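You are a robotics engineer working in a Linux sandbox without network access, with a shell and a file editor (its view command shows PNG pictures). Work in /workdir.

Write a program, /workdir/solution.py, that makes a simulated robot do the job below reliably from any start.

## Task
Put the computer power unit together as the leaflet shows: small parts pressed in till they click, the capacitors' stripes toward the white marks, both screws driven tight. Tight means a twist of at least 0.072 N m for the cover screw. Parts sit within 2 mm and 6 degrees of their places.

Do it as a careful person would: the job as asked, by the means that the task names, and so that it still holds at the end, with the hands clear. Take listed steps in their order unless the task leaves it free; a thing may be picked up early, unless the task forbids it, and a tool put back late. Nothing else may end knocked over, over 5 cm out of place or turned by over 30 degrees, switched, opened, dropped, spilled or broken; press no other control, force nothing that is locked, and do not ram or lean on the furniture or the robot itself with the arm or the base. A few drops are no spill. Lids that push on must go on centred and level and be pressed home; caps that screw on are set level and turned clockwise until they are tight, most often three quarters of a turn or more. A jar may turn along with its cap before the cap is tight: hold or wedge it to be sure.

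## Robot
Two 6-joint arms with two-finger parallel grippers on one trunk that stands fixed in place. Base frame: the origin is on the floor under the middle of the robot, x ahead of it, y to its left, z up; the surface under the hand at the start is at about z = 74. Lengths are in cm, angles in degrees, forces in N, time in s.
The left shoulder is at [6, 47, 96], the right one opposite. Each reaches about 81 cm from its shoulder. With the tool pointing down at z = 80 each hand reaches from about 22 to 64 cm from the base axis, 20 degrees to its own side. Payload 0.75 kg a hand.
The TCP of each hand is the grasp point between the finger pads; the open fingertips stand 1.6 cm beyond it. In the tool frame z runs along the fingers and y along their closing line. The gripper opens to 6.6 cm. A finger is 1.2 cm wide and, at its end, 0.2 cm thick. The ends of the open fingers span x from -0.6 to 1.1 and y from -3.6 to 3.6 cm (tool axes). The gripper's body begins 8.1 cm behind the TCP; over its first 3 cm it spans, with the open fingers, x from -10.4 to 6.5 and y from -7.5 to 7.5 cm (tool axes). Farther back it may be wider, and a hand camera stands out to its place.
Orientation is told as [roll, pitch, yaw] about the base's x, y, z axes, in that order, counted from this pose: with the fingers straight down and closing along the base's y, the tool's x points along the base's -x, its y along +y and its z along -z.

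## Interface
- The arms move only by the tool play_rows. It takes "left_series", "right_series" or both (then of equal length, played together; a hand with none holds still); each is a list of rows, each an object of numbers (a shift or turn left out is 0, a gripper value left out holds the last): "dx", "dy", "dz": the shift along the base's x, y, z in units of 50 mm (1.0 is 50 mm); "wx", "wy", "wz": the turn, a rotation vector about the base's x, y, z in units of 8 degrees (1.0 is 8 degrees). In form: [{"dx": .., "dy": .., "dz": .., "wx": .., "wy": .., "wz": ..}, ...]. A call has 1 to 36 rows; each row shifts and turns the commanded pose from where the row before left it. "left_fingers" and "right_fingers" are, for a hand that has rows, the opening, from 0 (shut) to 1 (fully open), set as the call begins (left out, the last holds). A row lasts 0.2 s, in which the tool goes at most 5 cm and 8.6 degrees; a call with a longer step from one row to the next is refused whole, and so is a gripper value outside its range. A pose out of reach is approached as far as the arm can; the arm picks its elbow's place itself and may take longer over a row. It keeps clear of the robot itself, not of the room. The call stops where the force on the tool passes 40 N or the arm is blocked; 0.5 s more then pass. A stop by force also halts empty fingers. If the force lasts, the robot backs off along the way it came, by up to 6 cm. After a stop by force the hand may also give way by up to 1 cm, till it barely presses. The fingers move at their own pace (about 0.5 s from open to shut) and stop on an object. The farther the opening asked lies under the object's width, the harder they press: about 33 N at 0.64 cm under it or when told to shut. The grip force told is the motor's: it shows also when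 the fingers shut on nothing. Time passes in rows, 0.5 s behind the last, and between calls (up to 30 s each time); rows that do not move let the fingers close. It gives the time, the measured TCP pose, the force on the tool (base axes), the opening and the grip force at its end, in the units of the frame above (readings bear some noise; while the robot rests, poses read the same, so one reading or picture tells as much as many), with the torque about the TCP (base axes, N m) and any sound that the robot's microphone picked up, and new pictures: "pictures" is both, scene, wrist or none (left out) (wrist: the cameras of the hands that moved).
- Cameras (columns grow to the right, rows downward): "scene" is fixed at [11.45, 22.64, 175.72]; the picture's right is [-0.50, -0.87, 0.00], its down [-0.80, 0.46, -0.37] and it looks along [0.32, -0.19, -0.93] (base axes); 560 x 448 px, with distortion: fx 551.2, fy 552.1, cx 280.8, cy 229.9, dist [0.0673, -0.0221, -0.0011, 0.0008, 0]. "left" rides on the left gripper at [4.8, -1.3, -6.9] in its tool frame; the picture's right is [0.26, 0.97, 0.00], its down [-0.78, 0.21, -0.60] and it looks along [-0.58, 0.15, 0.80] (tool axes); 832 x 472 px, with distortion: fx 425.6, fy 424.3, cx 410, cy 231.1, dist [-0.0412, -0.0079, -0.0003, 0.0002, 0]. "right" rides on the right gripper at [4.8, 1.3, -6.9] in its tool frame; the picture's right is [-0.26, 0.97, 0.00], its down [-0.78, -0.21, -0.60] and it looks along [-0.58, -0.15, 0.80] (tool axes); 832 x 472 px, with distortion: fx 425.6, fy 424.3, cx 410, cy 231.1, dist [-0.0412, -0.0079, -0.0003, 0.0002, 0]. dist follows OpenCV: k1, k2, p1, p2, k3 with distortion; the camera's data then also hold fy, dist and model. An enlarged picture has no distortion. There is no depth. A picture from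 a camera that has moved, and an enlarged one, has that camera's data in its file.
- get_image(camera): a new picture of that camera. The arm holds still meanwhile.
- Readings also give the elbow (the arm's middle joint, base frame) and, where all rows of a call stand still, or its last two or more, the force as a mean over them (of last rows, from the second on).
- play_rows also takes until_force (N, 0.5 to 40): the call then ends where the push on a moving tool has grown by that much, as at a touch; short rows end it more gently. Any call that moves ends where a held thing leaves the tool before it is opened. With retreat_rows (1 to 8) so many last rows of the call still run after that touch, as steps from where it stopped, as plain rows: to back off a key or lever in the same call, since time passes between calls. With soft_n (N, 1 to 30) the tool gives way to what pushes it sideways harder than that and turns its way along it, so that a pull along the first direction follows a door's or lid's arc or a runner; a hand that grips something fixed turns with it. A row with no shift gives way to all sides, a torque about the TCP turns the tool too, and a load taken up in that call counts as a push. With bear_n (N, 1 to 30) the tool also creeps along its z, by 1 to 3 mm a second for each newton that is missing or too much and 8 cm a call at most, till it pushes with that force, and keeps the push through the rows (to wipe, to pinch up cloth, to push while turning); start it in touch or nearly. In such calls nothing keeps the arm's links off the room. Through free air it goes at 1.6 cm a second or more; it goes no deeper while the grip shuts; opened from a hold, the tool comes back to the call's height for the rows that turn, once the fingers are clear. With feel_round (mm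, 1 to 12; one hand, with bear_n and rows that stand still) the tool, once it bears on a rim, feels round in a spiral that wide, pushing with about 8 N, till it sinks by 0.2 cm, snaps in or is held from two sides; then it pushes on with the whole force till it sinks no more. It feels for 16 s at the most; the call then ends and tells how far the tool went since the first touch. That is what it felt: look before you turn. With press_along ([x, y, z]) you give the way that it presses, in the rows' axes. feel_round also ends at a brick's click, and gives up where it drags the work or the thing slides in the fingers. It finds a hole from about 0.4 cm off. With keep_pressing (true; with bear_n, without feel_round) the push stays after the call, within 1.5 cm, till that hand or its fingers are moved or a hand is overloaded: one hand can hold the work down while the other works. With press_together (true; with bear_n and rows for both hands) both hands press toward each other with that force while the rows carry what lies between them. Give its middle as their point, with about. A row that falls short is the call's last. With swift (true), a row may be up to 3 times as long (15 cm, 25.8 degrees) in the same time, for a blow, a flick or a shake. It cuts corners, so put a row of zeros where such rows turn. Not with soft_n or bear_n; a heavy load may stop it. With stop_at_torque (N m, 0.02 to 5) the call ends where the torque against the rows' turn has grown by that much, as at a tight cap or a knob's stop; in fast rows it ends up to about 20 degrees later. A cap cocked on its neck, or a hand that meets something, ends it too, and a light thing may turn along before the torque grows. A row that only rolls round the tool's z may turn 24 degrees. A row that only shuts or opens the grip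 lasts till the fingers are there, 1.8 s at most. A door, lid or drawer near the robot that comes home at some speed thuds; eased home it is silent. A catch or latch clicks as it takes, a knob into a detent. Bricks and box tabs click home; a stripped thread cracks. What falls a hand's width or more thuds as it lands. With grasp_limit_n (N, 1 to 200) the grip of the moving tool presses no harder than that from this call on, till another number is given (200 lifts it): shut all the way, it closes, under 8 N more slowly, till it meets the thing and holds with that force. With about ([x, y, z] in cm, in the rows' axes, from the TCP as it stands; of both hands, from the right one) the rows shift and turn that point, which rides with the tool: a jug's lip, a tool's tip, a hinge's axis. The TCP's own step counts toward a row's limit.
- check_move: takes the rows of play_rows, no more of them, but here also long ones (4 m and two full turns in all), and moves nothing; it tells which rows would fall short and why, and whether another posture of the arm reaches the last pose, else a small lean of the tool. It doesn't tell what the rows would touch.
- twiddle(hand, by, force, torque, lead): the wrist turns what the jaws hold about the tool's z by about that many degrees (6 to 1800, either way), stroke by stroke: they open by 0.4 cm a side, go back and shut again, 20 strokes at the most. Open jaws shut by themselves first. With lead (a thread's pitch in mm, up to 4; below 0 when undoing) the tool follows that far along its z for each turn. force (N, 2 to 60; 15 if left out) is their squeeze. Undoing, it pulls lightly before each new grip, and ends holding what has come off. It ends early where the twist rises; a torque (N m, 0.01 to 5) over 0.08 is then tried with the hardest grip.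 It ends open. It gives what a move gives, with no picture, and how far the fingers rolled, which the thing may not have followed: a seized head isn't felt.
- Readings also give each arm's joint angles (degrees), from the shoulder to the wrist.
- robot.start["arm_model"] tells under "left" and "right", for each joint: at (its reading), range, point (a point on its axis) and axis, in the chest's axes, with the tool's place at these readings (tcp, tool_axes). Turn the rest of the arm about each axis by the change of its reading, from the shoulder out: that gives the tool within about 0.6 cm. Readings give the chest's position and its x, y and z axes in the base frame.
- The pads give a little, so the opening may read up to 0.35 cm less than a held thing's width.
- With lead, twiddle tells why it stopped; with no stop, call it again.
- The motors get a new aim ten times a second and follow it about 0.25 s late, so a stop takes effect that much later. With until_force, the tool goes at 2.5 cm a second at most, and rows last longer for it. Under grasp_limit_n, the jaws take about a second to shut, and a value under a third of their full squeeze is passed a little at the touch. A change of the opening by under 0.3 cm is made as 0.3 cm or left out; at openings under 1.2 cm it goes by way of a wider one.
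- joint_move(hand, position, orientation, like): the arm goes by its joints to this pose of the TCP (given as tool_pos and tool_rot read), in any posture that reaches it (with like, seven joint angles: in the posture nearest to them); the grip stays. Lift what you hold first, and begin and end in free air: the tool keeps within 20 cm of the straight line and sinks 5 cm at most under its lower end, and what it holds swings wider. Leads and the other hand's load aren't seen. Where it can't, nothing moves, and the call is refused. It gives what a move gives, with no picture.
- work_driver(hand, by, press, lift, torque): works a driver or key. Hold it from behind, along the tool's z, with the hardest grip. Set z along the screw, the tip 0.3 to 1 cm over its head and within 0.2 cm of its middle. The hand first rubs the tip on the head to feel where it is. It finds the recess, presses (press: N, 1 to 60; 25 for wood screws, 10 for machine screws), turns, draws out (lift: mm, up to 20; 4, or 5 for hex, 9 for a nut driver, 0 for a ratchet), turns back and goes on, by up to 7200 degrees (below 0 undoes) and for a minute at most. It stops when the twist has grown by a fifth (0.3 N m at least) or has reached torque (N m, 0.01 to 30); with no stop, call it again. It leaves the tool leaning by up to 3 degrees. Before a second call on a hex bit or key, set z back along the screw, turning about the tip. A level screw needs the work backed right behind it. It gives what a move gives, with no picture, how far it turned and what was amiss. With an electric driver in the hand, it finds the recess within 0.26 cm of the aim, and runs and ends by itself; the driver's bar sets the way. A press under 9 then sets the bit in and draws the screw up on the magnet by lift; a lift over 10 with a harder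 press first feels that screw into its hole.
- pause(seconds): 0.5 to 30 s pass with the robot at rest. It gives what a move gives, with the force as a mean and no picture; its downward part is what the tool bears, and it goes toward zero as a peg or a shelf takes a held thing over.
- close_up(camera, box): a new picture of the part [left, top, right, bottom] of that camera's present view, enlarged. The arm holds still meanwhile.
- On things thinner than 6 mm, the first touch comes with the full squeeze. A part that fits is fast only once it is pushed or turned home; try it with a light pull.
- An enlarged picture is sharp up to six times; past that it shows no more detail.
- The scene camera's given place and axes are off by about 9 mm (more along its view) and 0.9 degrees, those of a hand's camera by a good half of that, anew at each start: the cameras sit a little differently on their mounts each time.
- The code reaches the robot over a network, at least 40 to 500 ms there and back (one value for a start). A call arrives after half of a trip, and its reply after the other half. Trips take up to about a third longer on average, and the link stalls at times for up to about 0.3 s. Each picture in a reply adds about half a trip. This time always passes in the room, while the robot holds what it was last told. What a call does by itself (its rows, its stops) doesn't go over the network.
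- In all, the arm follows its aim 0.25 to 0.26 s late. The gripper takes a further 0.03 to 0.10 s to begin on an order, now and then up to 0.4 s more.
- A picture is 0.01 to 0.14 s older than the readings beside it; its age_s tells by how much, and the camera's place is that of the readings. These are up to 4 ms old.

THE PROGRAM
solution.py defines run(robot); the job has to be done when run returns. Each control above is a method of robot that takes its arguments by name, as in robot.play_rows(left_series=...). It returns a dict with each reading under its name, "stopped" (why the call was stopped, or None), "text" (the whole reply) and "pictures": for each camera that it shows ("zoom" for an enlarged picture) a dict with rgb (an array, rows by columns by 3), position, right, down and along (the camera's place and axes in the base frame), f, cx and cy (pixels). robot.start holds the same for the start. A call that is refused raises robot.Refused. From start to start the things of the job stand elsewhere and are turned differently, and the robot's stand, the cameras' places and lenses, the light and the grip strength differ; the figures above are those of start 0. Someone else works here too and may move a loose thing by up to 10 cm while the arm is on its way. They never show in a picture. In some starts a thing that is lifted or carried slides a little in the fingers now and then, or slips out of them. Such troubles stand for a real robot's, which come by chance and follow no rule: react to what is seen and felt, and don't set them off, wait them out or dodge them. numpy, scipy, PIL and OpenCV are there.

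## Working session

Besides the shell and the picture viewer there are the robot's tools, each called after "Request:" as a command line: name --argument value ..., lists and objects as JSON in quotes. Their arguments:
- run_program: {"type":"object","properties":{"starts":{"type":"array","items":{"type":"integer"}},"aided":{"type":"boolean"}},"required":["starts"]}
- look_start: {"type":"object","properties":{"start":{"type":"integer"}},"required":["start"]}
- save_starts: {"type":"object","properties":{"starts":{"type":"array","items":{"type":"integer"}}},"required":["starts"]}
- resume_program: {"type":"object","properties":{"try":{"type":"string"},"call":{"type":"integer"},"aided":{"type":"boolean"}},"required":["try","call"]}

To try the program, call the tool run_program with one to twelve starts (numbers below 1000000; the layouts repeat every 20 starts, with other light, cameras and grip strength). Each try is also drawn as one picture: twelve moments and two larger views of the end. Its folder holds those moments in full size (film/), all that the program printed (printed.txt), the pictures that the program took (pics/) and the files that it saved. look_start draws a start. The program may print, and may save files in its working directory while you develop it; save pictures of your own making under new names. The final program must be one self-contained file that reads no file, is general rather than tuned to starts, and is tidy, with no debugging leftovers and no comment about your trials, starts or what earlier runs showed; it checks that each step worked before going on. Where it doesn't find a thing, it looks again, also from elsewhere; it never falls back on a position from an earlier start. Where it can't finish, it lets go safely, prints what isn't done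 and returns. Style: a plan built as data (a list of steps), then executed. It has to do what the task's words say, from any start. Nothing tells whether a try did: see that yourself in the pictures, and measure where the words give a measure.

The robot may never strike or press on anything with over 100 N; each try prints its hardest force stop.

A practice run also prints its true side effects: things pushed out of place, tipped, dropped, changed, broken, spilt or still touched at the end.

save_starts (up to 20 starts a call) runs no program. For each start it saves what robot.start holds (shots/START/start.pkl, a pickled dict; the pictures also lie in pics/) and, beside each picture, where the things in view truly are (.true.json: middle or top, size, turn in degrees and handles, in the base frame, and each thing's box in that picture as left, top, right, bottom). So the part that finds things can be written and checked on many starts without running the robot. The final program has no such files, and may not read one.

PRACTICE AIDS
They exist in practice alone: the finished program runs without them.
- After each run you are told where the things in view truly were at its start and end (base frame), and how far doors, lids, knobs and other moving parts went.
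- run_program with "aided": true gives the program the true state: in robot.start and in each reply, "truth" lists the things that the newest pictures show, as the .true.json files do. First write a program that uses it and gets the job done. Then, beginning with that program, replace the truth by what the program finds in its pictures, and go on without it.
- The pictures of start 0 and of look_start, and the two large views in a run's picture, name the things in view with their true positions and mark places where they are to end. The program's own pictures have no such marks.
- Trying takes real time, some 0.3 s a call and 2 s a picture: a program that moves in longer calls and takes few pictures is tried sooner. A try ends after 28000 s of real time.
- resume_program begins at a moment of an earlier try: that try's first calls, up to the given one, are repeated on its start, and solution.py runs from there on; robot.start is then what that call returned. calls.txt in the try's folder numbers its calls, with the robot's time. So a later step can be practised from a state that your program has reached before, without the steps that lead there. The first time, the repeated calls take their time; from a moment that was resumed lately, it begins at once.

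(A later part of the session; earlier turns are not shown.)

```bash
cd /workdir && sed -n 236,460p src/k_handling.py; cat src/m_plan.py
```

```text
            raise Trouble(f'the {name} does not go in')
        self.let_go(fitting.parent)
        scene.put(name, fitting.parent, place(), (0.1, 0.1, 0.1 + 0.15 * fitting.drop, 1, 1, 1))

    def has_lost(self):
        """Whether the part has slipped out of the fingers."""
        self.arm.set_opening(0.0)
        if self.arm.opening < 0.08:
            self.scene.hold = None
        return self.scene.hold is None

    def put_aside(self, spared=()):
        """Put the part where it is easily taken again, away from the spots to be spared, or note that it has slipped out."""
        scene, arm, name = self.scene, self.arm, self.name
        if self.has_lost():
            scene.forget(name)
            scene.dropped.add(name)
            return
        self.grasp = self.as_held()._replace(width=arm.gape())
        if name == 'card' and is_upright(self.rest):
            self.insert(CARD_HOLDER.seats[0], CARD_HOLDER)
            return
        if name == 'board' and not spared:
            self.set_down(HELD_READY['board'][0])
            return
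        ground = scene.terrain(arm, added=[(ELBOW_ROOM, pose(spot)) for spot in spared])
        places = staging_places(kind_of(name), ground, steady_rests(kind_of(name), self.rest) or [np.eye(4)])
        costs = np.min([grasp_costs(arm, scene.terrain(arm), pose(height * Z) @ places, [self.grasp], 3.0)[:, 0] + 10 * height
                        for height in (0.4, 0.8, 1.3)], 0)
        costs += 0.03 * np.linalg.norm(places[:, :3, 3] - arm.tool()[:3, 3], axis=1)
        best = np.argsort(costs)[:24]
        costs = costs[best] + np.minimum(handiness(scene, name, places[best]), 10)
        for place in places[best[np.argsort(costs)[:np.isfinite(costs).sum()]]]:
            if arm.may_reach(arm.joints_for(self.tool_for(place))):
                with shunning(arm, self.tool_for(place)):
                    self.set_down(place)
                return
        raise Trouble(f'there is no place to put the {name} down')

    def abandon(self):
        """Lower the part onto whatever is under it, and let go."""
        scene, arm = self.scene, self.arm
        points = np.vstack([carry(scene.pose_of(self.name), MESHES[kind_of(self.name)].points),
                            carry(arm.tool(), hand_outline(arm.opening)[:, :3])])
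        glide(arm, shifted(arm.tool(), -max(scene.terrain(arm).room(points, 0).min(), 0) * Z))
        self.let_go('world')


def push_home(scene, name, spot, force):
    """Press on a spot of a part with shut fingertips; returns the arm that did."""
    place, parent = scene.beliefs[name].mean, scene.beliefs[name].parent
    arms, tools = list(scene.arms.values()), poses_with(FINGERTIP, carry(scene.pose_of(name), spot) + 0.3 * Z)
    leans = np.degrees(np.arccos(-tools[:, 2, 2]))
    costs = [stance_costs(arm, scene.terrain(arm), tools, 0.0, 3.0) + (leans / 25)**2 for arm in arms]
    side, best = np.unravel_index(np.argmin(costs), np.shape(costs))
    if np.isinf(costs[side][best]):
        raise Trouble(f'no fingertip reaches the top of the {name}')

    def goal(height):
        top = carry(scene.pose_of(name), spot)
        top[2] = max(top[2], carry(scene.pose_of(parent) @ place, spot)[2])
        return poses_with(FINGERTIP, top + height * Z)[best]

    arm = arms[side]
    travel(scene, arm, goal(2.0), 2.5)
    see_resting(scene, arm, name)
    arm.set_opening(0.0)
    glide(arm, goal(0.9))
    trim(arm, goal(0.7), FINGERTIP, 0.12, 0.3)
    touch_down(arm, goal(-0.7), FINGERTIP)
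    press(arm, FINGERTIP, force)
    glide(arm, goal(3.0))
    arm.set_opening(3.0)
    return arm


def free_seats(scene, name, fitting):
    """The seats that no other part of the kind has taken."""
    taken = [belief.mean for other, belief in scene.beliefs.items()
             if other != name and kind_of(other) == kind_of(name) and belief.parent == fitting.parent]
    return np.array([seat for seat in fitting.seats if all(norm((seat - place)[:2, 3]) > 1 for place in taken)])


def nearest_seat(scene, name, fitting):
    """The place in the world of the seat that a part is closest to."""
    places = scene.pose_of(fitting.parent) @ np.array(fitting.seats)
    return min(places, key=lambda place: norm(gap(place, scene.pose_of(name)) * (9, 9, 9, 1, 1, 1)))


def is_seated(scene, name, fitting):
    """Whether a part is believed to be in one of its seats."""
    seat, place = nearest_seat(scene, name, fitting), scene.pose_of(name)
    miss = miss_of(name, seat, place)
    return norm(miss[:2]) < fitting.slack[0] and miss[2] < fitting.slack[1] and norm(gap(seat, place)[3:]) < 15


def sits_right(scene, arm, name, fitting):
    """Whether a hand that is over a part sees it in one of its seats, if need be from a second place."""
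    scene.loosen(name, NUDGED)
    share = scene.look(arm, scene.outline_of(name, 2.0), True, name).support(name)[0]
    if share < 0.52 or not is_seated(scene, name, fitting):
        slants = [Z + 0.7 * way for way in (X, -X, Y, -Y)]
        see_resting(scene, go_and_see(scene, scene.arms.values(), top_of(scene, name), 20, slants) or arm, name)
    return is_seated(scene, name, fitting)


def is_fast(scene, name, move, seat):
    """Whether a part whose click was not heard is home all the same, and holds against a light pull."""
    hold = Hold(scene, move.arm, name, move.grasp)
    hold.grip()
    fast = hold.is_stuck() and is_home(scene, name, seat)
    hold.let_go('board')
    return fast


def persist(scene, attempt, *arguments):
    """Repeat an attempt till it tells that it is done; after a setback, empty the hand and start over."""
    setbacks = []
    for count in range(20):
        try:
            if scene.hold and count:
                scene.hold.put_aside()
            if attempt(scene, *arguments):
                return
        except Trouble as trouble:
            print(f'Setback: {trouble}.')
            scene.loosen('case', spread_of(0.1, 0.1, 0, 0, 0, 0.7))
            setbacks.append(str(trouble))
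            if setbacks.count(str(trouble)) > 3:
                raise
    raise Trouble('it takes too many moves')


def hands_empty(scene):
    return scene.hold is None


def take_up(scene, name, move):
    hold = Hold(scene, move.arm, name, move.grasp)
    with shunning(move.arm, hold.rest @ move.grasp.tool):
        hold.pick()
    return hold


@contextlib.contextmanager
def shunning(arm, tool):
    """If what is done here goes wrong, other poses of the hand are preferred from now on."""
    try:
        yield
    except Trouble:
        arm.failed_poses.append(tool)
        raise


def free_up(scene, names):
    """Take up a part that would be hard to get at once the unit is shut; tells whether none is left that can be."""
    for name in names:
        if name not in scene.beliefs:
            find(scene, name)
        if handiness(scene, name, [scene.pose_of(name)])[0] > CRAMPED:
            find(scene, name)
            move = plan_fetch(scene, name)
            if move:
                take_up(scene, name, move)
                return False
    return True


def make_room(scene, name):
    """Move a loose part away that keeps the hands from this one."""
    def distance(other):
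        return norm((top_of(scene, other) - here[:3, 3])[:2]) - MESHES[kind_of(other)].radius

    here = scene.pose_of(name)
    grasps = grasps_of(kind_of(name), here) + grasps_of(kind_of(name), here, True)
    loose = [other for other in PARTS if other != name and other in scene.beliefs and scene.beliefs[other].parent == 'world']
    for other in sorted(loose, key=distance)[:3]:
        move = np.isfinite(costs_for_both(scene, here[None], grasps, without=[other])).any() and plan_fetch(scene, other)
        if move:
            take_up(scene, other, move).put_aside([here[:3, 3]])
            return
    raise Trouble(f'no hand can take the {name}')


def move_on(scene, name, fitting):
    """Move a part to its seat, or to the bench where one grasp cannot do it; tells whether it is seated."""
    goals = pose(fitting.drop * Z) @ scene.pose_of(fitting.parent) @ free_seats(scene, name, fitting)
    move = plan_move(scene, name, goals, gates_of(fitting)[0][2] + 1.5 - fitting.drop)
    if not move:
        move = plan_fetch(scene, name)
        if move:
            take_up(scene, name, move)
        else:
            make_room(scene, name)
        return False
    seat = inverse(scene.pose_of(fitting.parent)) @ shifted(move.target, -fitting.drop * Z)
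    hold, arm = take_up(scene, name, move), move.arm
    for other in scene.arms.values():
        other.clicked = False
    with shunning(arm, move.target @ move.grasp.tool):
        if not move.final:
            hold.set_down(move.target)
            return False
        hold.insert(seat, fitting)
    if fitting.top and not arm.clicked:
        arm = push_home(scene, name, fitting.top, fitting.force)
    if fitting.snaps and not arm.clicked and not is_fast(scene, name, move, seat):
        raise Trouble(f'the {name} has not clicked')
    if not fitting.snaps and not sits_right(scene, arm, name, fitting):
        raise Trouble(f'the {name} does not sit right')
    return True


def install(scene, name, fitting):
    """Find a part and bring it a move closer to its seat; tells whether it is seated."""
    find(scene, name)
    if kind_of(name) in ('fan', 'capacitor'):
        examine(scene, name)
    if (fitting.snaps or not is_seated(scene, name, fitting)) and not move_on(scene, name, fitting):
        return False
    tilt = 2 / MESHES[kind_of(name)].radius
    scene.put(name, fitting.parent, nearest_seat(scene, name, fitting), (0.05, 0.05, 0.03, tilt, tilt, tilt))
    return True
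# ---------------------------------------------------------------- the plan


def spun(position, count):
    """Seats at one position, turned in so many even steps."""
    return [pose(position, turn(360 * k / count * Z)) for k in range(count)]


SCREWS = ['screw 1', 'screw 2']
SCREW_SEATS = [seat for sign in (1, -1) for seat in spun((sign * SCREW_HOLE[0], sign * SCREW_HOLE[1], COVER_TOP - 0.72), 24)]
SCREW_FITTING = Fitting('cover', SCREW_SEATS, rim=0.78, inside=0.22, drop=0.2, slack=(0.55, 0.35), watched=True)
BOARD_GATES = [(0, -0.5, 8.6), (0, -0.5, 6.2), (0, 0.45, 4.8), (0, 0.3, 2.5)]

PLAN = [
    ('look the bench over', get_bearings),
    ('have the screws within reach', persist, free_up, SCREWS),
    ('set the supply board on its pegs', persist, install, 'board',
     Fitting('case', spun(BOARD_SEAT, 1), rim=0.95, inside=0.5, gates=BOARD_GATES, force=15, slack=(0.4, 0.45))),
    ('press in the fuse', persist, install, 'fuse',
     Fitting('board', spun((*FUSE_CLIPS, 1.07), 1), rim=0.65, inside=0.52, force=30, snaps=True)),
    ('press in the choke', persist, install, 'choke',
     Fitting('board', spun((*CHOKE_SOCKET, 0.08), 2), rim=0.55, inside=0.25, force=54, top=(0, 0, 3.31), snaps=True)),
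    ('press in the control card', persist, install, 'card',
     Fitting('board', spun((*CARD_SLOT, 0.15), 1), rim=0.56, inside=0.36, force=42, top=(0, 0, 4.63), snaps=True)),
    ('press in the first capacitor', persist, install, 'capacitor 1',
     Fitting('board', spun((*RINGS[1], 0.08), 1), rim=0.42, inside=0.3, force=42, top=(0, 0, 4.0), snaps=True)),
    ('press in the second capacitor', persist, install, 'capacitor 2',
     Fitting('board', spun((*RINGS[0], 0.08), 1), rim=0.42, inside=0.3, force=42, top=(0, 0, 4.0), snaps=True)),
    ('slide in the fan', persist, install, 'fan',
     Fitting('case', spun((*FAN_SLOT, 0.25), 1), rim=4.8, inside=3.5, gates=[(0, 0.45, 8.7)], drop=1.6, force=20, top=(0, 0, 8.02),
             slack=(0.38, 0.8))),
    ('have the screws within reach still', persist, free_up, SCREWS),
    ('put on the cover', persist, install, 'cover',
     Fitting('case', spun(COVER_SEAT, 2), rim=0.8, inside=0.6, gates=[(0, 0, 8.3)], force=10, slack=(0.45, 0.45))),
    ('set the first screw in its hole and run it down', persist, screw_in, 'screw 1', SCREW_FITTING),
    ('set the second screw in its hole and run it down', persist, screw_in, 'screw 2', SCREW_FITTING),
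    ('drive the first screw tight', tighten, 'screw 1'),
    ('drive the second screw tight', tighten, 'screw 2'),
    ('put the driver back', persist, hands_empty),
]


def abandon_part(scene):
    if scene.hold:
        scene.hold.abandon()


def leave(scene):
    """Get the hands empty and clear of the work."""
    for step, *arguments in [(persist, hands_empty), (abandon_part,)] + [(park, arm) for arm in scene.arms.values()]:
        try:
            step(scene, *arguments)
        except Exception as trouble:
            print(f'Trouble in clearing the hands: {trouble}.')


def carry_out(scene, steps):
    for number, (title, step, *arguments) in enumerate(steps):
        try:
            step(scene, *arguments)
        except Exception as trouble:
            print(f'Could not {title}: {trouble}.')
            print('Not done:', '; '.join(step[0] for step in steps[number:]) + '.')
            break
        print(f'Done: {title}.')
    leave(scene)


def run(robot):
    carry_out(Scene(robot), PLAN)
```

```bash
cd /workdir && cat src/l_screws.py
```

```text
# ---------------------------------------------------------------- screws
# The fingertips run a screw down, which takes many turns; the driver then tightens it. Both work
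# in clockwise strokes about the screw's axis, with the hand leaning where the screw is far away.

HEADINGS = np.arange(0, 360, 5)
SPINS = np.array([pose(rotation=turn(angle * Z)) for angle in HEADINGS])
COVER_TOP, SHANK, HEAD_TOP, PITCH, FREE_RUN = 7.76, 1.18, 1.56, 0.07, 2300
TUBE_MOUTH, HANDLE_HEIGHT, HANDLE_WIDTH, DRIVER_LEAN = 7.54, 16.3, 3.3, 55
DRIVING_FORCE, TIGHT_TWIST = 10, 0.25
Stroke = namedtuple('Stroke', 'cost first span')


def about(centre, angle, hold):
    """The tool pose that a hold has on an upright axis through centre, at a heading."""
    return pose(centre, turn(angle * Z)) @ hold


def heading_costs(arm, terrain, centre, hold, opening, lift=1.0):
    """How awkward a hold is at each of the headings. A joint that whirls is hard to steer."""
    tools = pose(centre) @ SPINS @ hold
    joints, cost = arm.joints_for(tools), stance_costs(arm, terrain, tools, opening, lift)
    with np.errstate(invalid='ignore'):
        jump = np.abs(joints - np.roll(joints, 1, 0)).max(1)
        return np.where(jump < 20, cost + (jump / 12)**2, np.inf)


def best_stroke(costs, spans, haste):
    """The stroke that best weighs an easy way and an easy start against a long span."""
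    strokes = []
    for span in spans:
        total = np.mean([np.roll(costs, k) for k in range(span // 5 + 1)], 0) + 1.5 * costs + haste / span
        strokes.append(Stroke(total.min(), HEADINGS[np.argmin(total)], span))
    return min(strokes)


def swing(arm, centre, hold, start, end, point=None, force=0.0):
    """Turn a hold about an upright axis from one heading to another, bearing down with a point of the hand if told."""
    angles = np.linspace(start, end, int(abs(end - start) / 6) + 2)[1:]
    path = arm.joints_for(np.array([about(centre, angle, hold) for angle in angles]))
    return arm.follow(path, force > 0, np.array([bearing(arm, point, -force * Z, joints) for joints in path]) if force else None)


def hole_of(scene, name):
    """The cover's hole that a screw stands in, in the cover's axes."""
    return np.sign(scene.beliefs[name].mean[0, 3] * SCREW_HOLE[0]) * np.array([*SCREW_HOLE, 0])


def reckon_screw(scene, name, turned):
    """Believe a screw to stand in its hole, as deep as that many degrees have taken it."""
    height = COVER_TOP - SHANK + max(FREE_RUN - turned, 0) / 360 * PITCH
    scene.put(name, 'cover', scene.pose_of('cover') @ pose(hole_of(scene, name) + height * Z), (0.03, 0.03, 0.05, 0.5, 0.5, 0.5))


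def finger_hold(lean):
    """The tool pose for pinching a head on the z axis with the fingertips on z = 0, and the point that pinches."""
    rotation, pinch = tool_rotation(0, lean), FINGERTIP + lean / 70 * X
    rise = (0.5 - abs(lean) / 70) * abs(math.sin(math.radians(lean)))
    return pose(rise * Z - rotation @ pinch, rotation), pinch


def run_down(scene, name):
    """Turn a screw in with the fingertips till it is finger-tight; they slip on it from then on."""
    def centre(height):
        return carry(scene.pose_of('cover'), hole_of(scene, name) + (COVER_TOP + height) * Z)

    def offer(arm, terrain, lean):
        stroke = best_stroke(heading_costs(arm, terrain, centre(0.5), finger_hold(lean)[0], 2.2), range(50, 171, 20), 300)
        return stroke.cost + (lean / 30)**2, stroke, arm, lean

    terrains = [(arm, scene.terrain(arm, [name])) for arm in scene.arms.values()]
    offers = [offer(arm, terrain, lean) for arm, terrain in terrains for lean in (0, 15, -15, 25, -25, 35, -35)]
    cost, (_, first, span), arm, lean = min(offers, key=lambda entry: entry[0])
    if np.isinf(cost):
        raise Trouble(f'no hand can turn the {name}')
    (hold, pinch), turned, misses = finger_hold(lean), 0.0, 0
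    travel(scene, arm, about(centre(2.5), first, hold), 2.2)
    while turned < 1.15 * FREE_RUN:
        reckon_screw(scene, name, turned)
        scene.look(arm, scene.outline_of(name, 1.0), not turned)
        trim(arm, about(centre(0.3), first, hold), pinch, 0.08, 0.25)
        lower(arm, about(centre(-0.2), first, hold), pinch, 2)
        arm.set_opening(0.0, 4)
        gained = 0.0
        if 0.6 < arm.opening < 1.0:
            swing(arm, centre(-0.05), hold, first, first - span, pinch, 2.0)
            gained = span + tip_error(arm, about(centre(0), first - span, hold), pinch)[5]
        arm.set_opening(2.2, 3)
        swing(arm, centre(0.6), hold, first - gained, first)
        turned, misses = turned + max(gained - 5, 0), 0 if gained > 20 else misses + 1
        if misses > 5:
            glide(arm, about(centre(3.0), first, hold))
            scene.forget(name)
            raise Trouble(f'the fingers get no grip on the {name}')
    reckon_screw(scene, name, turned)
    scene.loosen(name, spread_of(0, 0, 0.25, 0, 0, 0))
    scene.look(arm, scene.outline_of(name, 1.0), False)
    proud = scene.beliefs[name].mean[2, 3] - (COVER_TOP - SHANK)
    glide(arm, about(centre(3.0), first, hold))
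    reckon_screw(scene, name, turned)
    if proud > 0.24:
        raise Trouble(f'the {name} has not gone down')
    return True


def screw_in(scene, name, fitting):
    """Bring a screw a move closer to its hole; once it stands there, run it down. Tells whether it is down."""
    return install(scene, name, fitting) and run_down(scene, name)


class Driver(Hold):
    """The screwdriver, held aslant in the right hand. The left hand's camera watches its tip."""

    def __init__(self, scene, angle):
        """Take the driver from its tube, at a heading that is a given one to within quarter turns, or at any."""
        arm, handle = scene.arms['right'], HANDLE_HEIGHT * Z
        scene.loosen('driver', spread_of(0.2, 0.2, 0.05, 1.5, 1.5, 0))
        if go_and_see(scene, [arm], carry(scene.pose_of('driver'), handle), 24, [Z - Y, Z - X]):
            scene.look(arm, scene.outline_of('driver', 2.0), True, 'driver')
        hold, place = pose(handle, tool_rotation(0, DRIVER_LEAN)) @ pose(-0.2 * X), scene.pose_of('driver')
        costs = heading_costs(arm, scene.terrain(arm), place[:3, 3], hold, 5.0, TUBE_MOUTH + 4)
        if angle is not None:
            costs += (wrapped(4 * (HEADINGS - angle)) / 8)**2
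        self.helper, self.taken_at = scene.arms['left'], HEADINGS[np.argmin(costs)]
        tool = about((0, 0, 0), self.taken_at - heading(place[:3, 0]), hold)
        super().__init__(scene, arm, 'driver', Grasp(tool, handle, tool[:3, 1], HANDLE_WIDTH, HANDLE_WIDTH, 0))
        if not self.pick():
            touch_down(arm, shifted(arm.tool(), -3.0 * Z), self.pinch)
            self.let_go('world')
            scene.put('driver', 'world', self.rest, HELD_READY['driver'][1])
            raise Trouble('the driver has slid in the fingers')

    def grips(self):
        return HANDLE_WIDTH - 1.2 < self.arm.opening < HANDLE_WIDTH + 0.25

    def tip(self):
        return self.in_hand()[:3, 3]

    def hold(self):
        """The tool pose that stands the driver upright on the origin."""
        up = self.in_hand()[:3, 2]
        across = unit(Y - up * up[1])
        rotation = np.array([np.cross(across, up), across, up])
        return pose(-rotation @ self.tip(), rotation)

    def look(self, target, shift, wide=False):
        """Look at the tip and a target under it, allowing that the driver has shifted so much in the hand."""
        scene, arm = self.scene, self.arm
        arm.crept(arm.read, scene.robot.pause(seconds=0.5))
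        if not self.grips():
            raise Trouble('the driver has slipped')
        scene.loosen('driver', self.doubt(self.in_hand(), shift) + spread_of(0.03, 0.03, 0.03, 0.1, 0.1, 0.1))
        around = np.vstack([target + corners(*[(-1.5, 1.5)] * 3), scene.pose_of('driver')[:3, 3] + 3 * Z])
        share, count = scene.look(self.helper, around, wide, 'driver', 1.0 if wide else 0.55).support('driver')
        if share < 0.45 and count > 10:
            raise Trouble('the driver has turned in the fingers')

    def watch(self, target):
        """Bring the helper's camera to see the tip over a target from two sides in turn."""
        scene, helper = self.scene, self.helper
        choices = lookouts(scene, helper, target, (0.7, 1.2))
        pairs = [(choices[j][0] + choices[k][0] + 40 * max(choices[j][2] @ choices[k][2] - 0.8, 0), k, j)
                 for j, k in itertools.combinations_with_replacement(range(len(choices)), 2)]
        lengthwise = np.r_[0.4 * self.in_hand()[:3, 2], 0, 0, 0]
        scene.loosen('driver', spread_of(0.2, 0.2, 0.2, 0.5, 0.5, 0.1) + np.outer(lengthwise, lengthwise))
        for shift, k in zip((0.7, 0.0), min(pairs, default=())[1:]):
            carry_to(scene, helper, choices[k][1], FULL_OPENING)
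            helper.unsettle(0.2)
            self.look(target, shift, True)

    def seat(self, head, angle):
        """Lower the tip into the recess of the head that head() locates, and press on it."""
        def goal(height):
            return about(head() + height * Z, angle, self.hold())

        for _ in range(6):
            for height in (0.35, 0.15):
                trim(self.arm, goal(height), self.tip(), 0.07, 0.2)
                self.look(head(), 0.03)
            lower(self.arm, goal(-0.45), self.tip())
            self.look(head(), 0.1)
            miss = self.scene.pose_of('driver')[:3, 3] - head()
            if norm(miss[:2]) < 0.15 and -0.45 < miss[2] < 0.05:
                self.arm.follow([self.arm.joints] * 3, True, np.array([bearing(self.arm, self.tip(), -DRIVING_FORCE * Z)] * 3))
                self.look(head(), 0.3)
                return
            glide(self.arm, goal(0.8))
            self.look(head(), 0.15)
        raise Trouble('the driver does not find the recess')

    def twists(self, centre, first, span, force):
        """Turn clockwise in small steps, as far as the arm reaches; yields each heading and the twist read there."""
        hold = self.hold()
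        for angle in range(first - 5, first - span - 1, -5):
            if not self.arm.joints_for(about(centre, angle, hold))[2] > UPPER_ARM_BEND + 8:
                return
            swing(self.arm, centre, hold, angle + 5, angle, self.tip(), force)
            yield angle, self.arm.reply['right_moment'][2]

    def stroke(self, head):
        """Drive a screw by one stroke; returns whether it came tight, and how far the hand turned.

        The joints' friction shows in the twist, so the stroke is first made in free air.
        """
        scene, arm = self.scene, self.arm
        costs = heading_costs(arm, scene.terrain(arm), head() + 0.5 * Z, self.hold(), HANDLE_WIDTH)
        cost, first, span = best_stroke(costs, range(30, 131, 10), 400)
        if np.isinf(cost):
            raise Trouble('the driver does not reach the screw')
        travel(scene, arm, about(head() + 1.5 * Z, first, self.hold()))
        idle = dict(self.twists(head() + 1.5 * Z, first, span, 0.0))
        swing(arm, head() + 1.5 * Z, self.hold(), min(idle, default=first), first)
        self.watch(head())
        self.seat(head, first)
        park(scene, self.helper)
        tight, angle, before = False, first, 0.0
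        for angle, twist in self.twists(head() - 0.3 * Z, first, first - min(idle, default=first), DRIVING_FORCE):
            twist -= max(idle[angle], np.median(list(idle.values())))
            tight, before = min(twist, before + 0.1) > TIGHT_TWIST, twist
            if tight:
                break
        swing(arm, head() - 0.3 * Z, self.hold(), angle, angle + 10, self.tip(), 3.0)
        self.draw_out(angle + 10)
        return tight, first - angle

    def draw_out(self, angle):
        """Lift the bit out of the recess, turning it to and fro under a growing pull if it sticks."""
        arm, start = self.arm, self.scene.pose_of('driver')[:3, 3]
        for count in range(8):
            arm.ease()
            goal = about(start + (0.9 + 0.4 * count) * Z, angle - 4 * (count % 2), self.hold())
            arm.follow(straight(arm, arm.tool(), goal, 0.3), True)
            if self.scene.pose_of('driver')[2, 3] > start[2] + 0.6:
                glide(arm, shifted(arm.tool(), 1.2 * Z))
                return
        raise Trouble('the bit does not come out of the screw')

    def put_aside(self):
        """Stand the driver in its tube, turned as it was. If it has slipped out, it is looked for there."""
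        scene, arm, stand = self.scene, self.arm, np.array([*DRIVER_STAND, 0])
        if self.has_lost():
            scene.put('driver', 'world', self.rest, HELD_READY['driver'][1])
            return

        def goal(height):
            return about(stand + height * Z, self.taken_at, self.hold())

        travel(scene, arm, goal(TUBE_MOUTH + 1.5))
        self.watch(stand + TUBE_MOUTH * Z)
        for _ in range(4):
            trim(arm, goal(TUBE_MOUTH + 0.6), self.tip(), 0.1)
            lower(arm, goal(TUBE_MOUTH - 0.9), self.tip())
            self.look(stand + TUBE_MOUTH * Z, 0.1)
            miss = scene.pose_of('driver')[:3, 3] - stand
            if norm(miss[:2]) < 0.6 and miss[2] < TUBE_MOUTH - 0.4:
                break
            glide(arm, goal(TUBE_MOUTH + 1.0))
            self.look(stand + TUBE_MOUTH * Z, 0.3)
        else:
            raise Trouble('the driver does not find its tube')
        park(scene, self.helper)
        glide(arm, goal(0.7))
        lower(arm, goal(-0.1), self.tip())
        self.let_go('world')
        glide(arm, shifted(arm.tool(), 4.0 * Z))


def tighten(scene, name):
    """Drive a screw till its twist rises.

    The bit takes the cross only every quarter turn. Where a stroke is shorter than that, the driver
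    is taken anew, so that the next stroke goes on where the last one ended.
    """
    angle = None

    def attempt(scene):
        nonlocal angle
        driver = scene.hold or Driver(scene, angle)
        for _ in range(4):
            tight, span = driver.stroke(lambda: carry(scene.pose_of(name), HEAD_TOP * Z))
            if tight or span < 100:
                break
        angle = driver.taken_at + span - 10
        return tight

    persist(scene, attempt)
```

```bash
cd /workdir && export OMP_NUM_THREADS=1 OPENBLAS_NUM_THREADS=1; grep -n "^Setback\|PLAY.*False\|^Done" runs/056_start107/trace.txt | cut -c1-170; sed -n 980,995p runs/056_start107/calls.txt | cut -c1-220
```

```text
25:Done: look the bench over.
27:Done: have the screws within reach.
62:Done: set the supply board on its pegs.
85:Done: press in the fuse.
140:Done: press in the choke.
162:Done: press in the control card.
232:Done: press in the first capacitor.
296:Done: press in the second capacitor.
330:Done: slide in the fan.
332:Done: have the screws within reach still.
358:Done: put on the cover.
473:Done: set the first screw in its hole and run it down.
488:  [988 t2144] PLAY left False: stops so far: 1, the hardest at 40 N | stopped in row 20 (left hand): the force on the tool passed its limit at 40 N (the readings are 
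489:  [990 t2147] PLAY left False: stops so far: 2, the hardest at 40 N | stopped in row 6 (left hand): the arm was blocked (upper arm on something outside); the commande
566:  [1159 t2593] PLAY left False: stops so far: 2, the hardest at 40 N | stopped in row 26 (left hand): the held thing left the tool; the commanded pose is now the meas
575:Done: set the second screw in its hole and run it down.
636:Done: drive the first screw tight.
728:Done: drive the second screw tight.
737:Done: put the driver back.
980 2117.5 s play_rows
981 2117.9 s close_up
982 2126.5 s play_rows
983 2134.8 s play_rows
984 2137.3 s play_rows
985 2137.7 s get_image
986 2138.3 s close_up
987 2139.4 s check_move
988 2144.2 s play_rows
989 2144.6 s check_move
990 2146.7 s play_rows
991 2147.1 s check_move
992 2149.2 s play_rows
993 2149.6 s get_image
994 2150.5 s close_up
995 2151.1 s close_up
```

```bash
cd /workdir && cat src/g_scene.py; cat src/i_grasp.py
```

```text
# ---------------------------------------------------------------- what is where

MESHES = {name: Mesh(solids) for name, solids in dict(
    bench=bench_solids(), case=case_solids(), board=board_solids(), fuse=fuse_solids(), choke=choke_solids(),
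    card=card_solids(), capacitor=capacitor_solids(), fan=fan_solids(), cover=cover_solids(), screw=screw_solids(),
    driver=driver_solids(), finger=finger_solids(), finger2=mirrored(finger_solids()), knuckle=knuckle_solids(),
    knuckle2=mirrored(knuckle_solids())).items()}
LEAFLET = Mesh([solid for k in range(27) for solid in box((0.5 * k, 23), (-34, 34), (TABLE_LEVEL, k - 1), 'white')])
TRUNK = Mesh(box((-5, 17.2), (-62, 62), (70, 83.5), 'black'))
UNSEEN = Mesh(box((-15, 15), (-38, 42), (0, 9.3), 'black'))
ELBOW_ROOM = Mesh(post(0, 0, 8.0, (-8, 8), 'black'))
BENCH_HEIGHT = 75.2
TALL_PARTS = {'board', 'fan', 'cover'}

# Where the kit's holders keep their parts, and how closely.
HELD_READY = {
    'case': (pose((1, 0, 0)), (0.06, 0.06, 0.01, 0.05, 0.05, 0.5)),
    'board': (pose((6, 17.1, 1.36)), (0.1, 0.1, 0.03, 0.3, 0.3, 1)),
    'fuse': (pose((-11.5, 17, 1.1)), (0.03, 0.05, 0.03, 1, 0.1, 1)),
    'card': (pose((-11.5, 26.5, 0.3)), (0.08, 0.05, 0.03, 1, 3, 2)),
    'driver': (pose((*DRIVER_STAND, 0)), (0.3, 0.3, 0.1, 3, 3, 0.1)),
}
LEAST_DOUBT = spread_of(0.01, 0.01, 0.01, 0.1, 0.1, 0.1)


def kind_of(name):
    return name.split()[0]


def finger_bodies(frame, opening, blind):
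    return [Body(MESHES[name + suffix], frame, pose(sign * opening / 2 * Y), blind or name == 'knuckle')
            for name in ('finger', 'knuckle') for suffix, sign in (('', 1), ('2', -1))]


def locate_bench(views):
    """The pose of the work board in the base frame: the oblong that covers the most brown."""
    xs, ys = np.arange(-10, 110, 0.5), np.arange(-70, 80, 0.5)
    ground = np.stack(np.broadcast_arrays(xs[:, None], ys, BENCH_HEIGHT), -1)
    votes = np.zeros(ground.shape[:2], np.float32)
    for view in views:
        lit, hues = view.tones[..., 0] > 3.45, view.tones[..., 1:]
        hues = hues - np.median(hues[lit & (hues[..., 0] < np.median(hues[lit][:, 0]))], 0)
        brown = np.square((hues - (0.42, 0.04)) / (0.13, 0.05)).sum(-1) < 2.4
        pixels = view.project({'base': np.eye(4)}, ground)
        votes += look_up(np.float32(brown - 0.5 * (lit & (hues[..., 0] < 0.2))), pixels) * view.holds(pixels)
    around = corners(*[np.arange(-45, 45.1, 0.5)] * 2, [0]).reshape(181, 181, 3)
    best = []
    for yaw in range(-12, 13, 2):
        outside = (np.abs(around @ turn(yaw * Z)[:, :2]) - (15, 38)).max(-1)
        shape = np.float32(2.0 * (outside < 0) - (outside < 4))
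        _, score, _, (column, row) = cv2.minMaxLoc(cv2.filter2D(votes, -1, shape, borderType=cv2.BORDER_CONSTANT))
        best.append((score, xs[row], ys[column], yaw))
    _, x, y, yaw = max(best)
    return pose((x, y, BENCH_HEIGHT), turn(yaw * Z))


class Scene:
    """Beliefs about the parts, kept true by the pictures of the hand cameras."""

    def __init__(self, robot):
        self.robot = robot
        self.arms = {side: Arm(robot, side) for side in SIDES}
        self.beliefs = {name: Belief(name, 'world', place, spread_of(*doubt)) for name, (place, doubt) in HELD_READY.items()}
        self.taken_from = {name: place for name, (place, _) in HELD_READY.items()}
        self.last_seen, self.dropped, self.hold, self.helpers = {}, set(), None, []

    def other(self, arm):
        return next(other for other in self.arms.values() if other is not arm)

    def pose_of(self, name):
        if name in self.beliefs:
            return self.pose_of(self.beliefs[name].parent) @ self.beliefs[name].mean
        return self.arms[name].tool() if name in self.arms else np.eye(4)

    def poses(self):
        return {name: self.pose_of(name) for name in ['world', *self.arms, *self.beliefs]}

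    def bodies(self, without=()):
        return [Body(MESHES['bench'], 'world')] + [
            Body(MESHES[kind_of(name)], name) for name in self.beliefs if name not in without]

    def put(self, name, parent, place, doubt):
        """Believe that a part lies at this place in the world and from now on rides on parent."""
        self.beliefs[name] = Belief(name, parent, inverse(self.pose_of(parent)) @ place, spread_of(*doubt))

    def forget(self, name):
        self.last_seen[name] = self.pose_of(name)
        del self.beliefs[name]

    def lose_track(self, name):
        """Forget a part that may have gone astray, so that it is searched for."""
        if not is_big(kind_of(name)) or self.beliefs[name].parent == 'world' and name != 'driver':
            self.forget(name)

    def loosen(self, name, spread):
        """Allow that a part has shifted since it was last seen."""
        self.beliefs[name] = self.beliefs[name]._replace(spread=self.beliefs[name].spread + spread)

    def terrain(self, arm, without=(), added=()):
        held = [name for name, belief in self.beliefs.items() if belief.parent in self.arms]
        things = [(body.mesh, self.pose_of(body.frame)) for body in self.bodies([*held, *without])]
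        leaflet_foot = max(16.5, *[carry(place, mesh.points)[:, 0].max() + 0.8 for mesh, place in things])
        things += [(LEAFLET, pose(leaflet_foot * X)), (TRUNK, arm.ends()[0])]
        things += [(UNSEEN, np.eye(4))] * bool(TALL_PARTS - set(self.beliefs))
        return Terrain([*things, *added])

    def view(self, arm, around=None):
        """A new picture from a hand's camera, enlarged to take in some points if they are given."""
        if around is None:
            picture = self.robot.get_image(camera=arm.side)['pictures'][arm.side]
        else:
            picture = self.robot.close_up(camera=arm.side, box=self.zoom_box(arm, around))['pictures']['zoom']
        arm.crept(arm.locate, camera_pose(picture) @ inverse(arm.told_mount))
        fingers = [body for hand in self.arms.values() for body in finger_bodies(hand.side, hand.gape(), True)]
        return View(picture, arm.side, arm.mount, fingers)

    def zoom_box(self, arm, points):
        wide = self.robot.start['pictures'][arm.side]
        size = np.array(wide['rgb'].shape[1::-1])
        local = carry(inverse(arm.tool() @ arm.mount), points)
        pixels = wide['f'] * local[:, :2] / np.maximum(local[:, 2:], 2.0) + (wide['cx'], wide['cy'])
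        low, high = np.clip(pixels.min(0), 0, size), np.clip(pixels.max(0), 0, size)
        half = size / 2 * np.clip(((high - low) / size).max(), 0.25, 1.0)
        middle = np.clip((low + high) / 2, half, size - half)
        return [int(value) for value in (*(middle - half), *(middle + half))]

    def fit(self, arm, views):
        return Fit(views, self.bodies(), self.poses(), [*(hand.belief() for hand in (arm, *self.helpers)), *self.beliefs.values()])

    def adopt(self, arm, fit):
        for hand in (arm, *self.helpers):
            hand.learn(fit.belief(hand.side))
        for name, old in self.beliefs.items():
            new = fit.belief(name, old.parent)
            self.beliefs[name] = new._replace(spread=new.spread + LEAST_DOUBT * (np.diag(new.spread) < 0.98 * np.diag(old.spread)))

    def look(self, arm, around=None, wide=True, focus=None, enough=0.55):
        """Bring the beliefs in line with new pictures: a wide one, and one enlarged around some points.

        The part in focus is searched for more widely unless a large enough share of its edges is found.
        The camera of a hand that has been called to help takes an enlarged picture too.
        """
        views = [self.view(arm)] if wide else []
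        if around is not None:
            views += [self.view(hand, around) for hand in (*self.helpers, arm)]
        fit, doubt = self.fit(arm, views), arm.belief().spread
        if np.trace(doubt[:3, :3]) > 0.3**2:
            fit.search(arm.side, doubt, (8, 4))
        fit.refine(10, 6, 4)
        if not self.registered(fit):
            fit = self.fit(arm, views).search(arm.side, 9 * doubt, (8, 4)).refine(10, 6, 4)
        if focus and fit.support(focus)[0] < enough:
            axes = both(fit.poses[self.beliefs[focus].parent])
            slack = 16 * axes @ self.beliefs[focus].spread @ axes.T
            again = Fit(views, fit.bodies, fit.poses, fit.beliefs).search(focus, slack, (12, 6)).refine(8, 5, 4)
            fit = again if again.support(focus)[0] > max(fit.support(focus)[0] + 0.1, 0.4) else fit
        if self.registered(fit):
            self.adopt(arm, fit)
        return fit

    @staticmethod
    def registered(fit):
        share, count = fit.support('world', *fit.riders('case'))
        return share > 0.5 or count < 40

    def outline_of(self, name, margin=0.0, place=None):
        """The corners of a box around a part."""
        points = MESHES[kind_of(name)].points
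        return carry(self.pose_of(name) if place is None else place, corners(*zip(points.min(0) - margin, points.max(0) + margin)))

    def calibrate_camera(self, arm):
        """Find where a camera sits on its hand from how the fingers show; returns a view with open fingers."""
        views = []
        for opening in (1.2, 2.6, 4.4, FULL_OPENING):
            arm.set_opening(opening)
            picture = self.robot.get_image(camera=arm.side)['pictures'][arm.side]
            views.append(View(picture, 'camera', np.eye(4), finger_bodies('hand', arm.opening, False)))
        belief = Belief('camera', 'hand', arm.mount, spread_of(0.5, 0.5, 0.5, 0.5, 0.5, 0.5))
        fit = Fit(views, [], {'hand': np.eye(4), 'camera': arm.mount}, [belief])
        fit.search('camera', belief.spread, (12, 6)).refine(20, 10, 6, 4)
        if fit.support()[0] < 0.6:
            raise Trouble(f'the {arm.side} camera does not show its fingers clearly')
        arm.mount = fit.poses['camera']
        return picture

    def register(self, arm, picture):
        """Find the work board in an arm's first picture, and with it the arm's place in the world."""
        own = View(picture, 'base', arm.reading @ arm.mount)
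        fixed = self.robot.get_image(camera='scene')['pictures']['scene']
        fixed = View(fixed, 'base', camera_pose(fixed))
        stands = [other.ends()[0] for other in self.arms.values() if other.errors.any()]
        stands += [inverse(locate_bench(views)) for views in ([own], [own, fixed], [fixed])]
        view, tries = View(picture, arm.side, arm.mount, finger_bodies(arm.side, arm.opening, True)), []
        for arm.stand in stands:
            fit = self.fit(arm, [view]).search(arm.side, arm.belief().spread, (16, 8, 4)).refine(12, 8, 5, 4)
            tries.append((fit.support()[0] * (fit.support()[1] > 150), arm.stand, fit))
            if tries[-1][0] > 0.7:
                break
        support, arm.stand, fit = max(tries, key=lambda entry: entry[0])
        if support < 0.58:
            raise Trouble(f'the {arm.side} camera does not show the work board')
        self.adopt(arm, fit)
        return fit
# ---------------------------------------------------------------- choosing grasps

# The fingers close on point along one of the axes, or turned from it by one of the skews about the way up.
# Their tips go one of the depths past it, with the pads off centre by one of the slides, and they lean
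# about the closing line by up to lean. They need a span between them, and end up a width apart.
# A bulky part blocks the camera's view unless the hand leans so that the camera looks down past it.
Grip = namedtuple('Grip', 'point axes width depths lean slides up skews bulky risk', defaults=((0.0,), Z, (0,), False, 0.0))
Grasp = namedtuple('Grasp', 'tool point axis width span cost')
Move = namedtuple('Move', 'arm grasp target final')

BESIDE_STRIPE = [turn(angle * Z) @ Y for angle in (0, -15, 15, -30, 30, -45, 45)]
GRIPS = {
    'board': [Grip((-0.09, -0.64, 2.9), [X], 2.92, (0.7,), 45)],
    'fuse': [Grip((0, 0, 0), [turn(angle * Y) @ X for angle in (0, -10, 10, -20, 20)], 0.62, (0.45, 0.2), 30)],
    'choke': [Grip((0, 0, 1.95), [X], 2.66, (0.5, 0.25, 0.1), 45), Grip((0, 0, 2.75), [Y], 1.1, (1.05, 0.75, 0.5), 30)],
    'card': [Grip((0, 0, 3.7), [X], 0.52, (0.7, 0.14), 45)],
    'capacitor': [Grip((0, 0, 3.0), BESIDE_STRIPE, 2.14, (0.6, 0.35), 45)],
    'fan': [Grip((0, 0, 7.5), [Y], 2.52, (0.5, 0.25), 45)],
    'cover': [Grip((0, 0, 8.7), [X], 4.25, (0.65, 0.45), 37.5, bulky=True)],
    'screw': [Grip((0, 0, 1.33), [X], 0.9, (0.3, 0.2), 0, (0.0, -0.3, 0.3))],
}
PAD_MIDDLE, FINGER_END, LEAST_PLAY = 0.3, 1.6, 0.35
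FINGERTIP = np.array([PAD_MIDDLE, 0, FINGER_END])
STEEPEST_LEAN, RESTAGING, CRAMPED = 60, 2.5, 5.0
COVER_SEAT = (0, 0, 0.73)


def is_upright(place):
    return place[2, 2] > 0.9


def grips_on(kind, place, rough):
    """The grips on a part. One that lies can also be taken across and along, or roughly so."""
    grips, mesh, up = GRIPS[kind], MESHES[kind], place[2, :3]
    if is_upright(place):
        return grips
    across, along = unit(np.cross(up, Z)), unit(Z - up * up[2])
    points = surface_points(mesh, 2000)[0]
    near = points[np.abs(points[:, 2] - grips[0].point[2]) < 0.8]
    top = grips[0]._replace(axes=[across], width=np.ptp(near @ across), lean=STEEPEST_LEAN, up=up)
    ends = top._replace(point=mesh.middle, axes=[along], width=np.ptp(mesh.points @ along), risk=2.0 * (kind == 'screw'))
    if not rough:
        return [*grips, top, ends]
    spots = [top.point] + [(0, 0, 2.0), (0, 0, 0.9)] * (kind == 'capacitor')
    rolled = [turn(angle * along) @ across for angle in range(-21, 22, 7)]
    return [*(top._replace(point=spot, axes=rolled, depths=(0.35, 0.2, 0.05), skews=range(-40, 41, 8)) for spot in spots),
            ends._replace(depths=(0.1, -0.05, -0.2), slides=(-0.3, 0.0, 0.3))]


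def grasps_of(kind, place, rough=False):
    """Poses of the tool in a part's own axes."""
    grasps = []
    for grip in grips_on(kind, place, rough):
        leans = np.arange(-grip.lean, grip.lean + 1, 7.5)
        for axis, lean, sign, skew in itertools.product(grip.axes, leans, (1, -1), grip.skews):
            side, along = sign * axis, turn(lean * axis) @ unit(axis * (axis @ grip.up) - grip.up)
            rotation = turn(skew * grip.up) @ np.c_[np.cross(side, along), side, along]
            span = grip.width + MESHES[kind].radius * abs(skew) / 72
            for (rank, depth), slide in itertools.product(enumerate(grip.depths), grip.slides):
                tool = pose(grip.point - rotation @ (FINGERTIP + (slide, 0, -depth)), rotation)
                cost = grip.risk + 0.3 * rank + abs(slide) + (skew / 20)**2 + 16 * grip.bulky * max(-rotation[2, 0], 0)
                grasps.append(Grasp(tool, np.array(grip.point), side, grip.width, span, cost))
    return grasps


def grasp_costs(arm, terrain, places, grasps, lift):
    """How awkward each grasp is for a part at each of these places; infinite where it cannot be."""
    tools = places[:, None] @ np.array([grasp.tool for grasp in grasps])
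    leans = np.degrees(np.arccos(np.clip(-tools[..., 2, 2], -1, 1)))
    cost = (leans / 45)**4 + (leans / 60)**2 + (tools[..., 2, 1] / 0.4)**2
    cost[(leans > STEEPEST_LEAN + 5) | (np.abs(tools[..., 2, 1]) > 0.4)] = np.inf
    for tool in arm.failed_poses:
        cost[(np.abs(tools - tool)[..., :3].max((-1, -2)) < 0.1) & (np.abs(tools - tool)[..., 3].max(-1) < 1.5)] += 3
    spans = np.array([grasp.span for grasp in grasps]) + np.zeros(cost.shape)
    for span in np.unique(spans):
        rows, columns = np.nonzero(np.isfinite(cost) & (spans == span))
        for first in range(0, len(rows), 2000):
            mine = rows[first:first + 2000], columns[first:first + 2000]
            cost[mine] += stance_costs(arm, terrain, tools[mine], min(span + 2 * LEAST_PLAY, FULL_OPENING), lift)
    return cost


def stance_costs(arm, terrain, tools, opening, lift):
    """How awkward and how cramped each of a stack of tool poses is, to be held and to be lifted from."""
    joints = arm.joints_for(tools)
    cost = 0.5 * (strain(joints) + strain(arm.joints_for(tools + lift * np.outer(np.r_[Z, 0], (0, 0, 0, 1)))))
    outline = hand_outline(opening)
    fine = np.flatnonzero(np.isfinite(cost))
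    cost[fine[terrain.forearm_clearance(arm, joints[fine]) < 0]] = np.inf
    cramped = np.flatnonzero(np.isfinite(cost))
    for extra, penalty in ((2, 0.3), (1, 1.0), (0, 4.0), (-1, np.inf)):
        raised = outline - np.outer(outline[:, 3] == 0, (0, 0, 0.8 * (MARGINS[max(extra, 0)] - MARGINS[0]), 0))
        cramped = cramped[terrain.clearance(tools[cramped], raised, extra) < 0]
        cost[cramped] += penalty
    return cost


def steady_rests(kind, place):
    """The ways in which a part stays as it is set down: as it lies at a place, or stood up."""
    return [lying(kind, place[:3, :3])] * (not is_upright(place)) + [rest for rest in LOOSE[kind][1] if is_upright(rest)]


def staging_places(kind, terrain, rests):
    """Poses in which a part can be set down on free stretches of the bench."""
    free = cv2.distanceTransform(np.uint8(np.abs(terrain.heights) < 0.05), cv2.DIST_L2, 3) * terrain.CELL
    free, places = np.minimum(cv2.blur(free, (5, 5)), 4.5), []
    points = np.vstack([surface_points(MESHES[kind], 200)[0], MESHES[kind].points])
    while True:
        _, room, _, (column, row) = cv2.minMaxLoc(free)
        if room < 1.8:
            return np.array(places).reshape(-1, 4, 4)
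        cv2.circle(free, (column, row), 55, 0, -1)
        spot = (*(terrain.CORNER + terrain.CELL * np.array([row, column])), 0)
        for place in [pose(spot, turn(yaw * Z)) @ rest for rest in rests for yaw in range(0, 360, 20)]:
            outline = carry(place, points)
            if terrain.grown[(2, *terrain.cells(outline))].max() < 0.8 * MARGINS[2] + 0.05:
                places += [place] * int(kind != 'cover' or past_edge(outline).max() < 0)


def costs_for_both(scene, places, grasps, lift=3.0, **changes):
    """The costs of grasps for the left arm and, in further columns, for the right one."""
    return np.hstack([grasp_costs(arm, scene.terrain(arm, **changes), places, grasps, lift) for arm in scene.arms.values()])


def roomy_opening(grasp):
    """How far the fingers open for a grasp where nothing is in their way."""
    return min(1.3 * grasp.span + 1.3, FULL_OPENING)


def cheapest_move(scene, here, grasps, targets, ways, finals):
    """The cheapest of some ways, by target and grasp, that keeps the arm off the robot's body; None if there is none."""
    for _ in range(150):
        row, column = np.unravel_index(np.argmin(ways), ways.shape)
        arm, grasp = list(scene.arms.values())[column // len(grasps)], grasps[column % len(grasps)]
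        if np.isinf(ways[row, column]):
            break
        if abs(arm.opening - roomy_opening(grasp)) > 0.3:
            arm.set_opening(roomy_opening(grasp))
        if not arm.may_reach(arm.joints_for(here @ grasp.tool)):
            ways[:, column] = np.inf
        elif not arm.may_reach(arm.joints_for(targets[row] @ grasp.tool)):
            ways[row, column] = np.inf
        else:
            return Move(arm, grasp, targets[row], row < finals)
    return None


def plan_move(scene, name, goals, lift):
    """The first move on the cheapest way of a part to one of its goals, set down in between where need be."""
    def onward(place):
        return 0 if is_upright(place) or kind in ('screw', 'card') else np.inf

    kind, here = kind_of(name), scene.pose_of(name)
    grasps = grasps_of(kind, here)
    taking = np.tile([grasp.cost for grasp in grasps], len(SIDES))
    start = costs_for_both(scene, here[None], grasps)[0] + taking
    ends = costs_for_both(scene, goals, grasps, lift, without=[name], added=[(MESHES[kind], goals[0])])
    targets, ways = goals, start + ends + onward(here)
    if start.min() > CRAMPED and not is_upright(here):
        return None
    if ways.min() > start.min() + ends.min() + RESTAGING:
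        places = staging_places(kind, scene.terrain(scene.arms['left'], [name]), steady_rests(kind, here))
        stops = costs_for_both(scene, places, grasps, without=[name])
        stops += 0.01 * np.linalg.norm(places[:, :3, 3] - here[:3, 3], axis=1)[:, None]
        again = stops + taking + RESTAGING
        rest = direct = (again + ends.min(0)).min(1) + [onward(place) for place in places]
        for _ in range(2):
            rest = np.minimum(direct, (again + (stops + rest[:, None]).min(0, initial=np.inf)).min(1))
        targets, ways = np.vstack([goals, places]), np.vstack([ways, start + stops + rest[:, None]])
    return cheapest_move(scene, here, grasps, targets, ways, len(goals))


def plan_fetch(scene, name):
    """The easiest way just to take a part up, if there is one."""
    here = scene.pose_of(name)
    grasps = grasps_of(kind_of(name), here) + grasps_of(kind_of(name), here, True)
    ways = costs_for_both(scene, here[None], grasps) + np.tile([grasp.cost for grasp in grasps], len(SIDES))
    return cheapest_move(scene, here, grasps, [here], ways, 0)


def handiness(scene, name, places):
    """For each place, the cost of the easiest square grasp on a part there once the unit is shut."""
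    shut = [(MESHES['cover'], scene.pose_of('case') @ pose(COVER_SEAT))]
    gone = [name, 'board', 'fan', 'cover']
    return np.array([costs_for_both(scene, place[None], grasps_of(kind_of(name), place), without=gone, added=shut).min()
                     for place in places])
```

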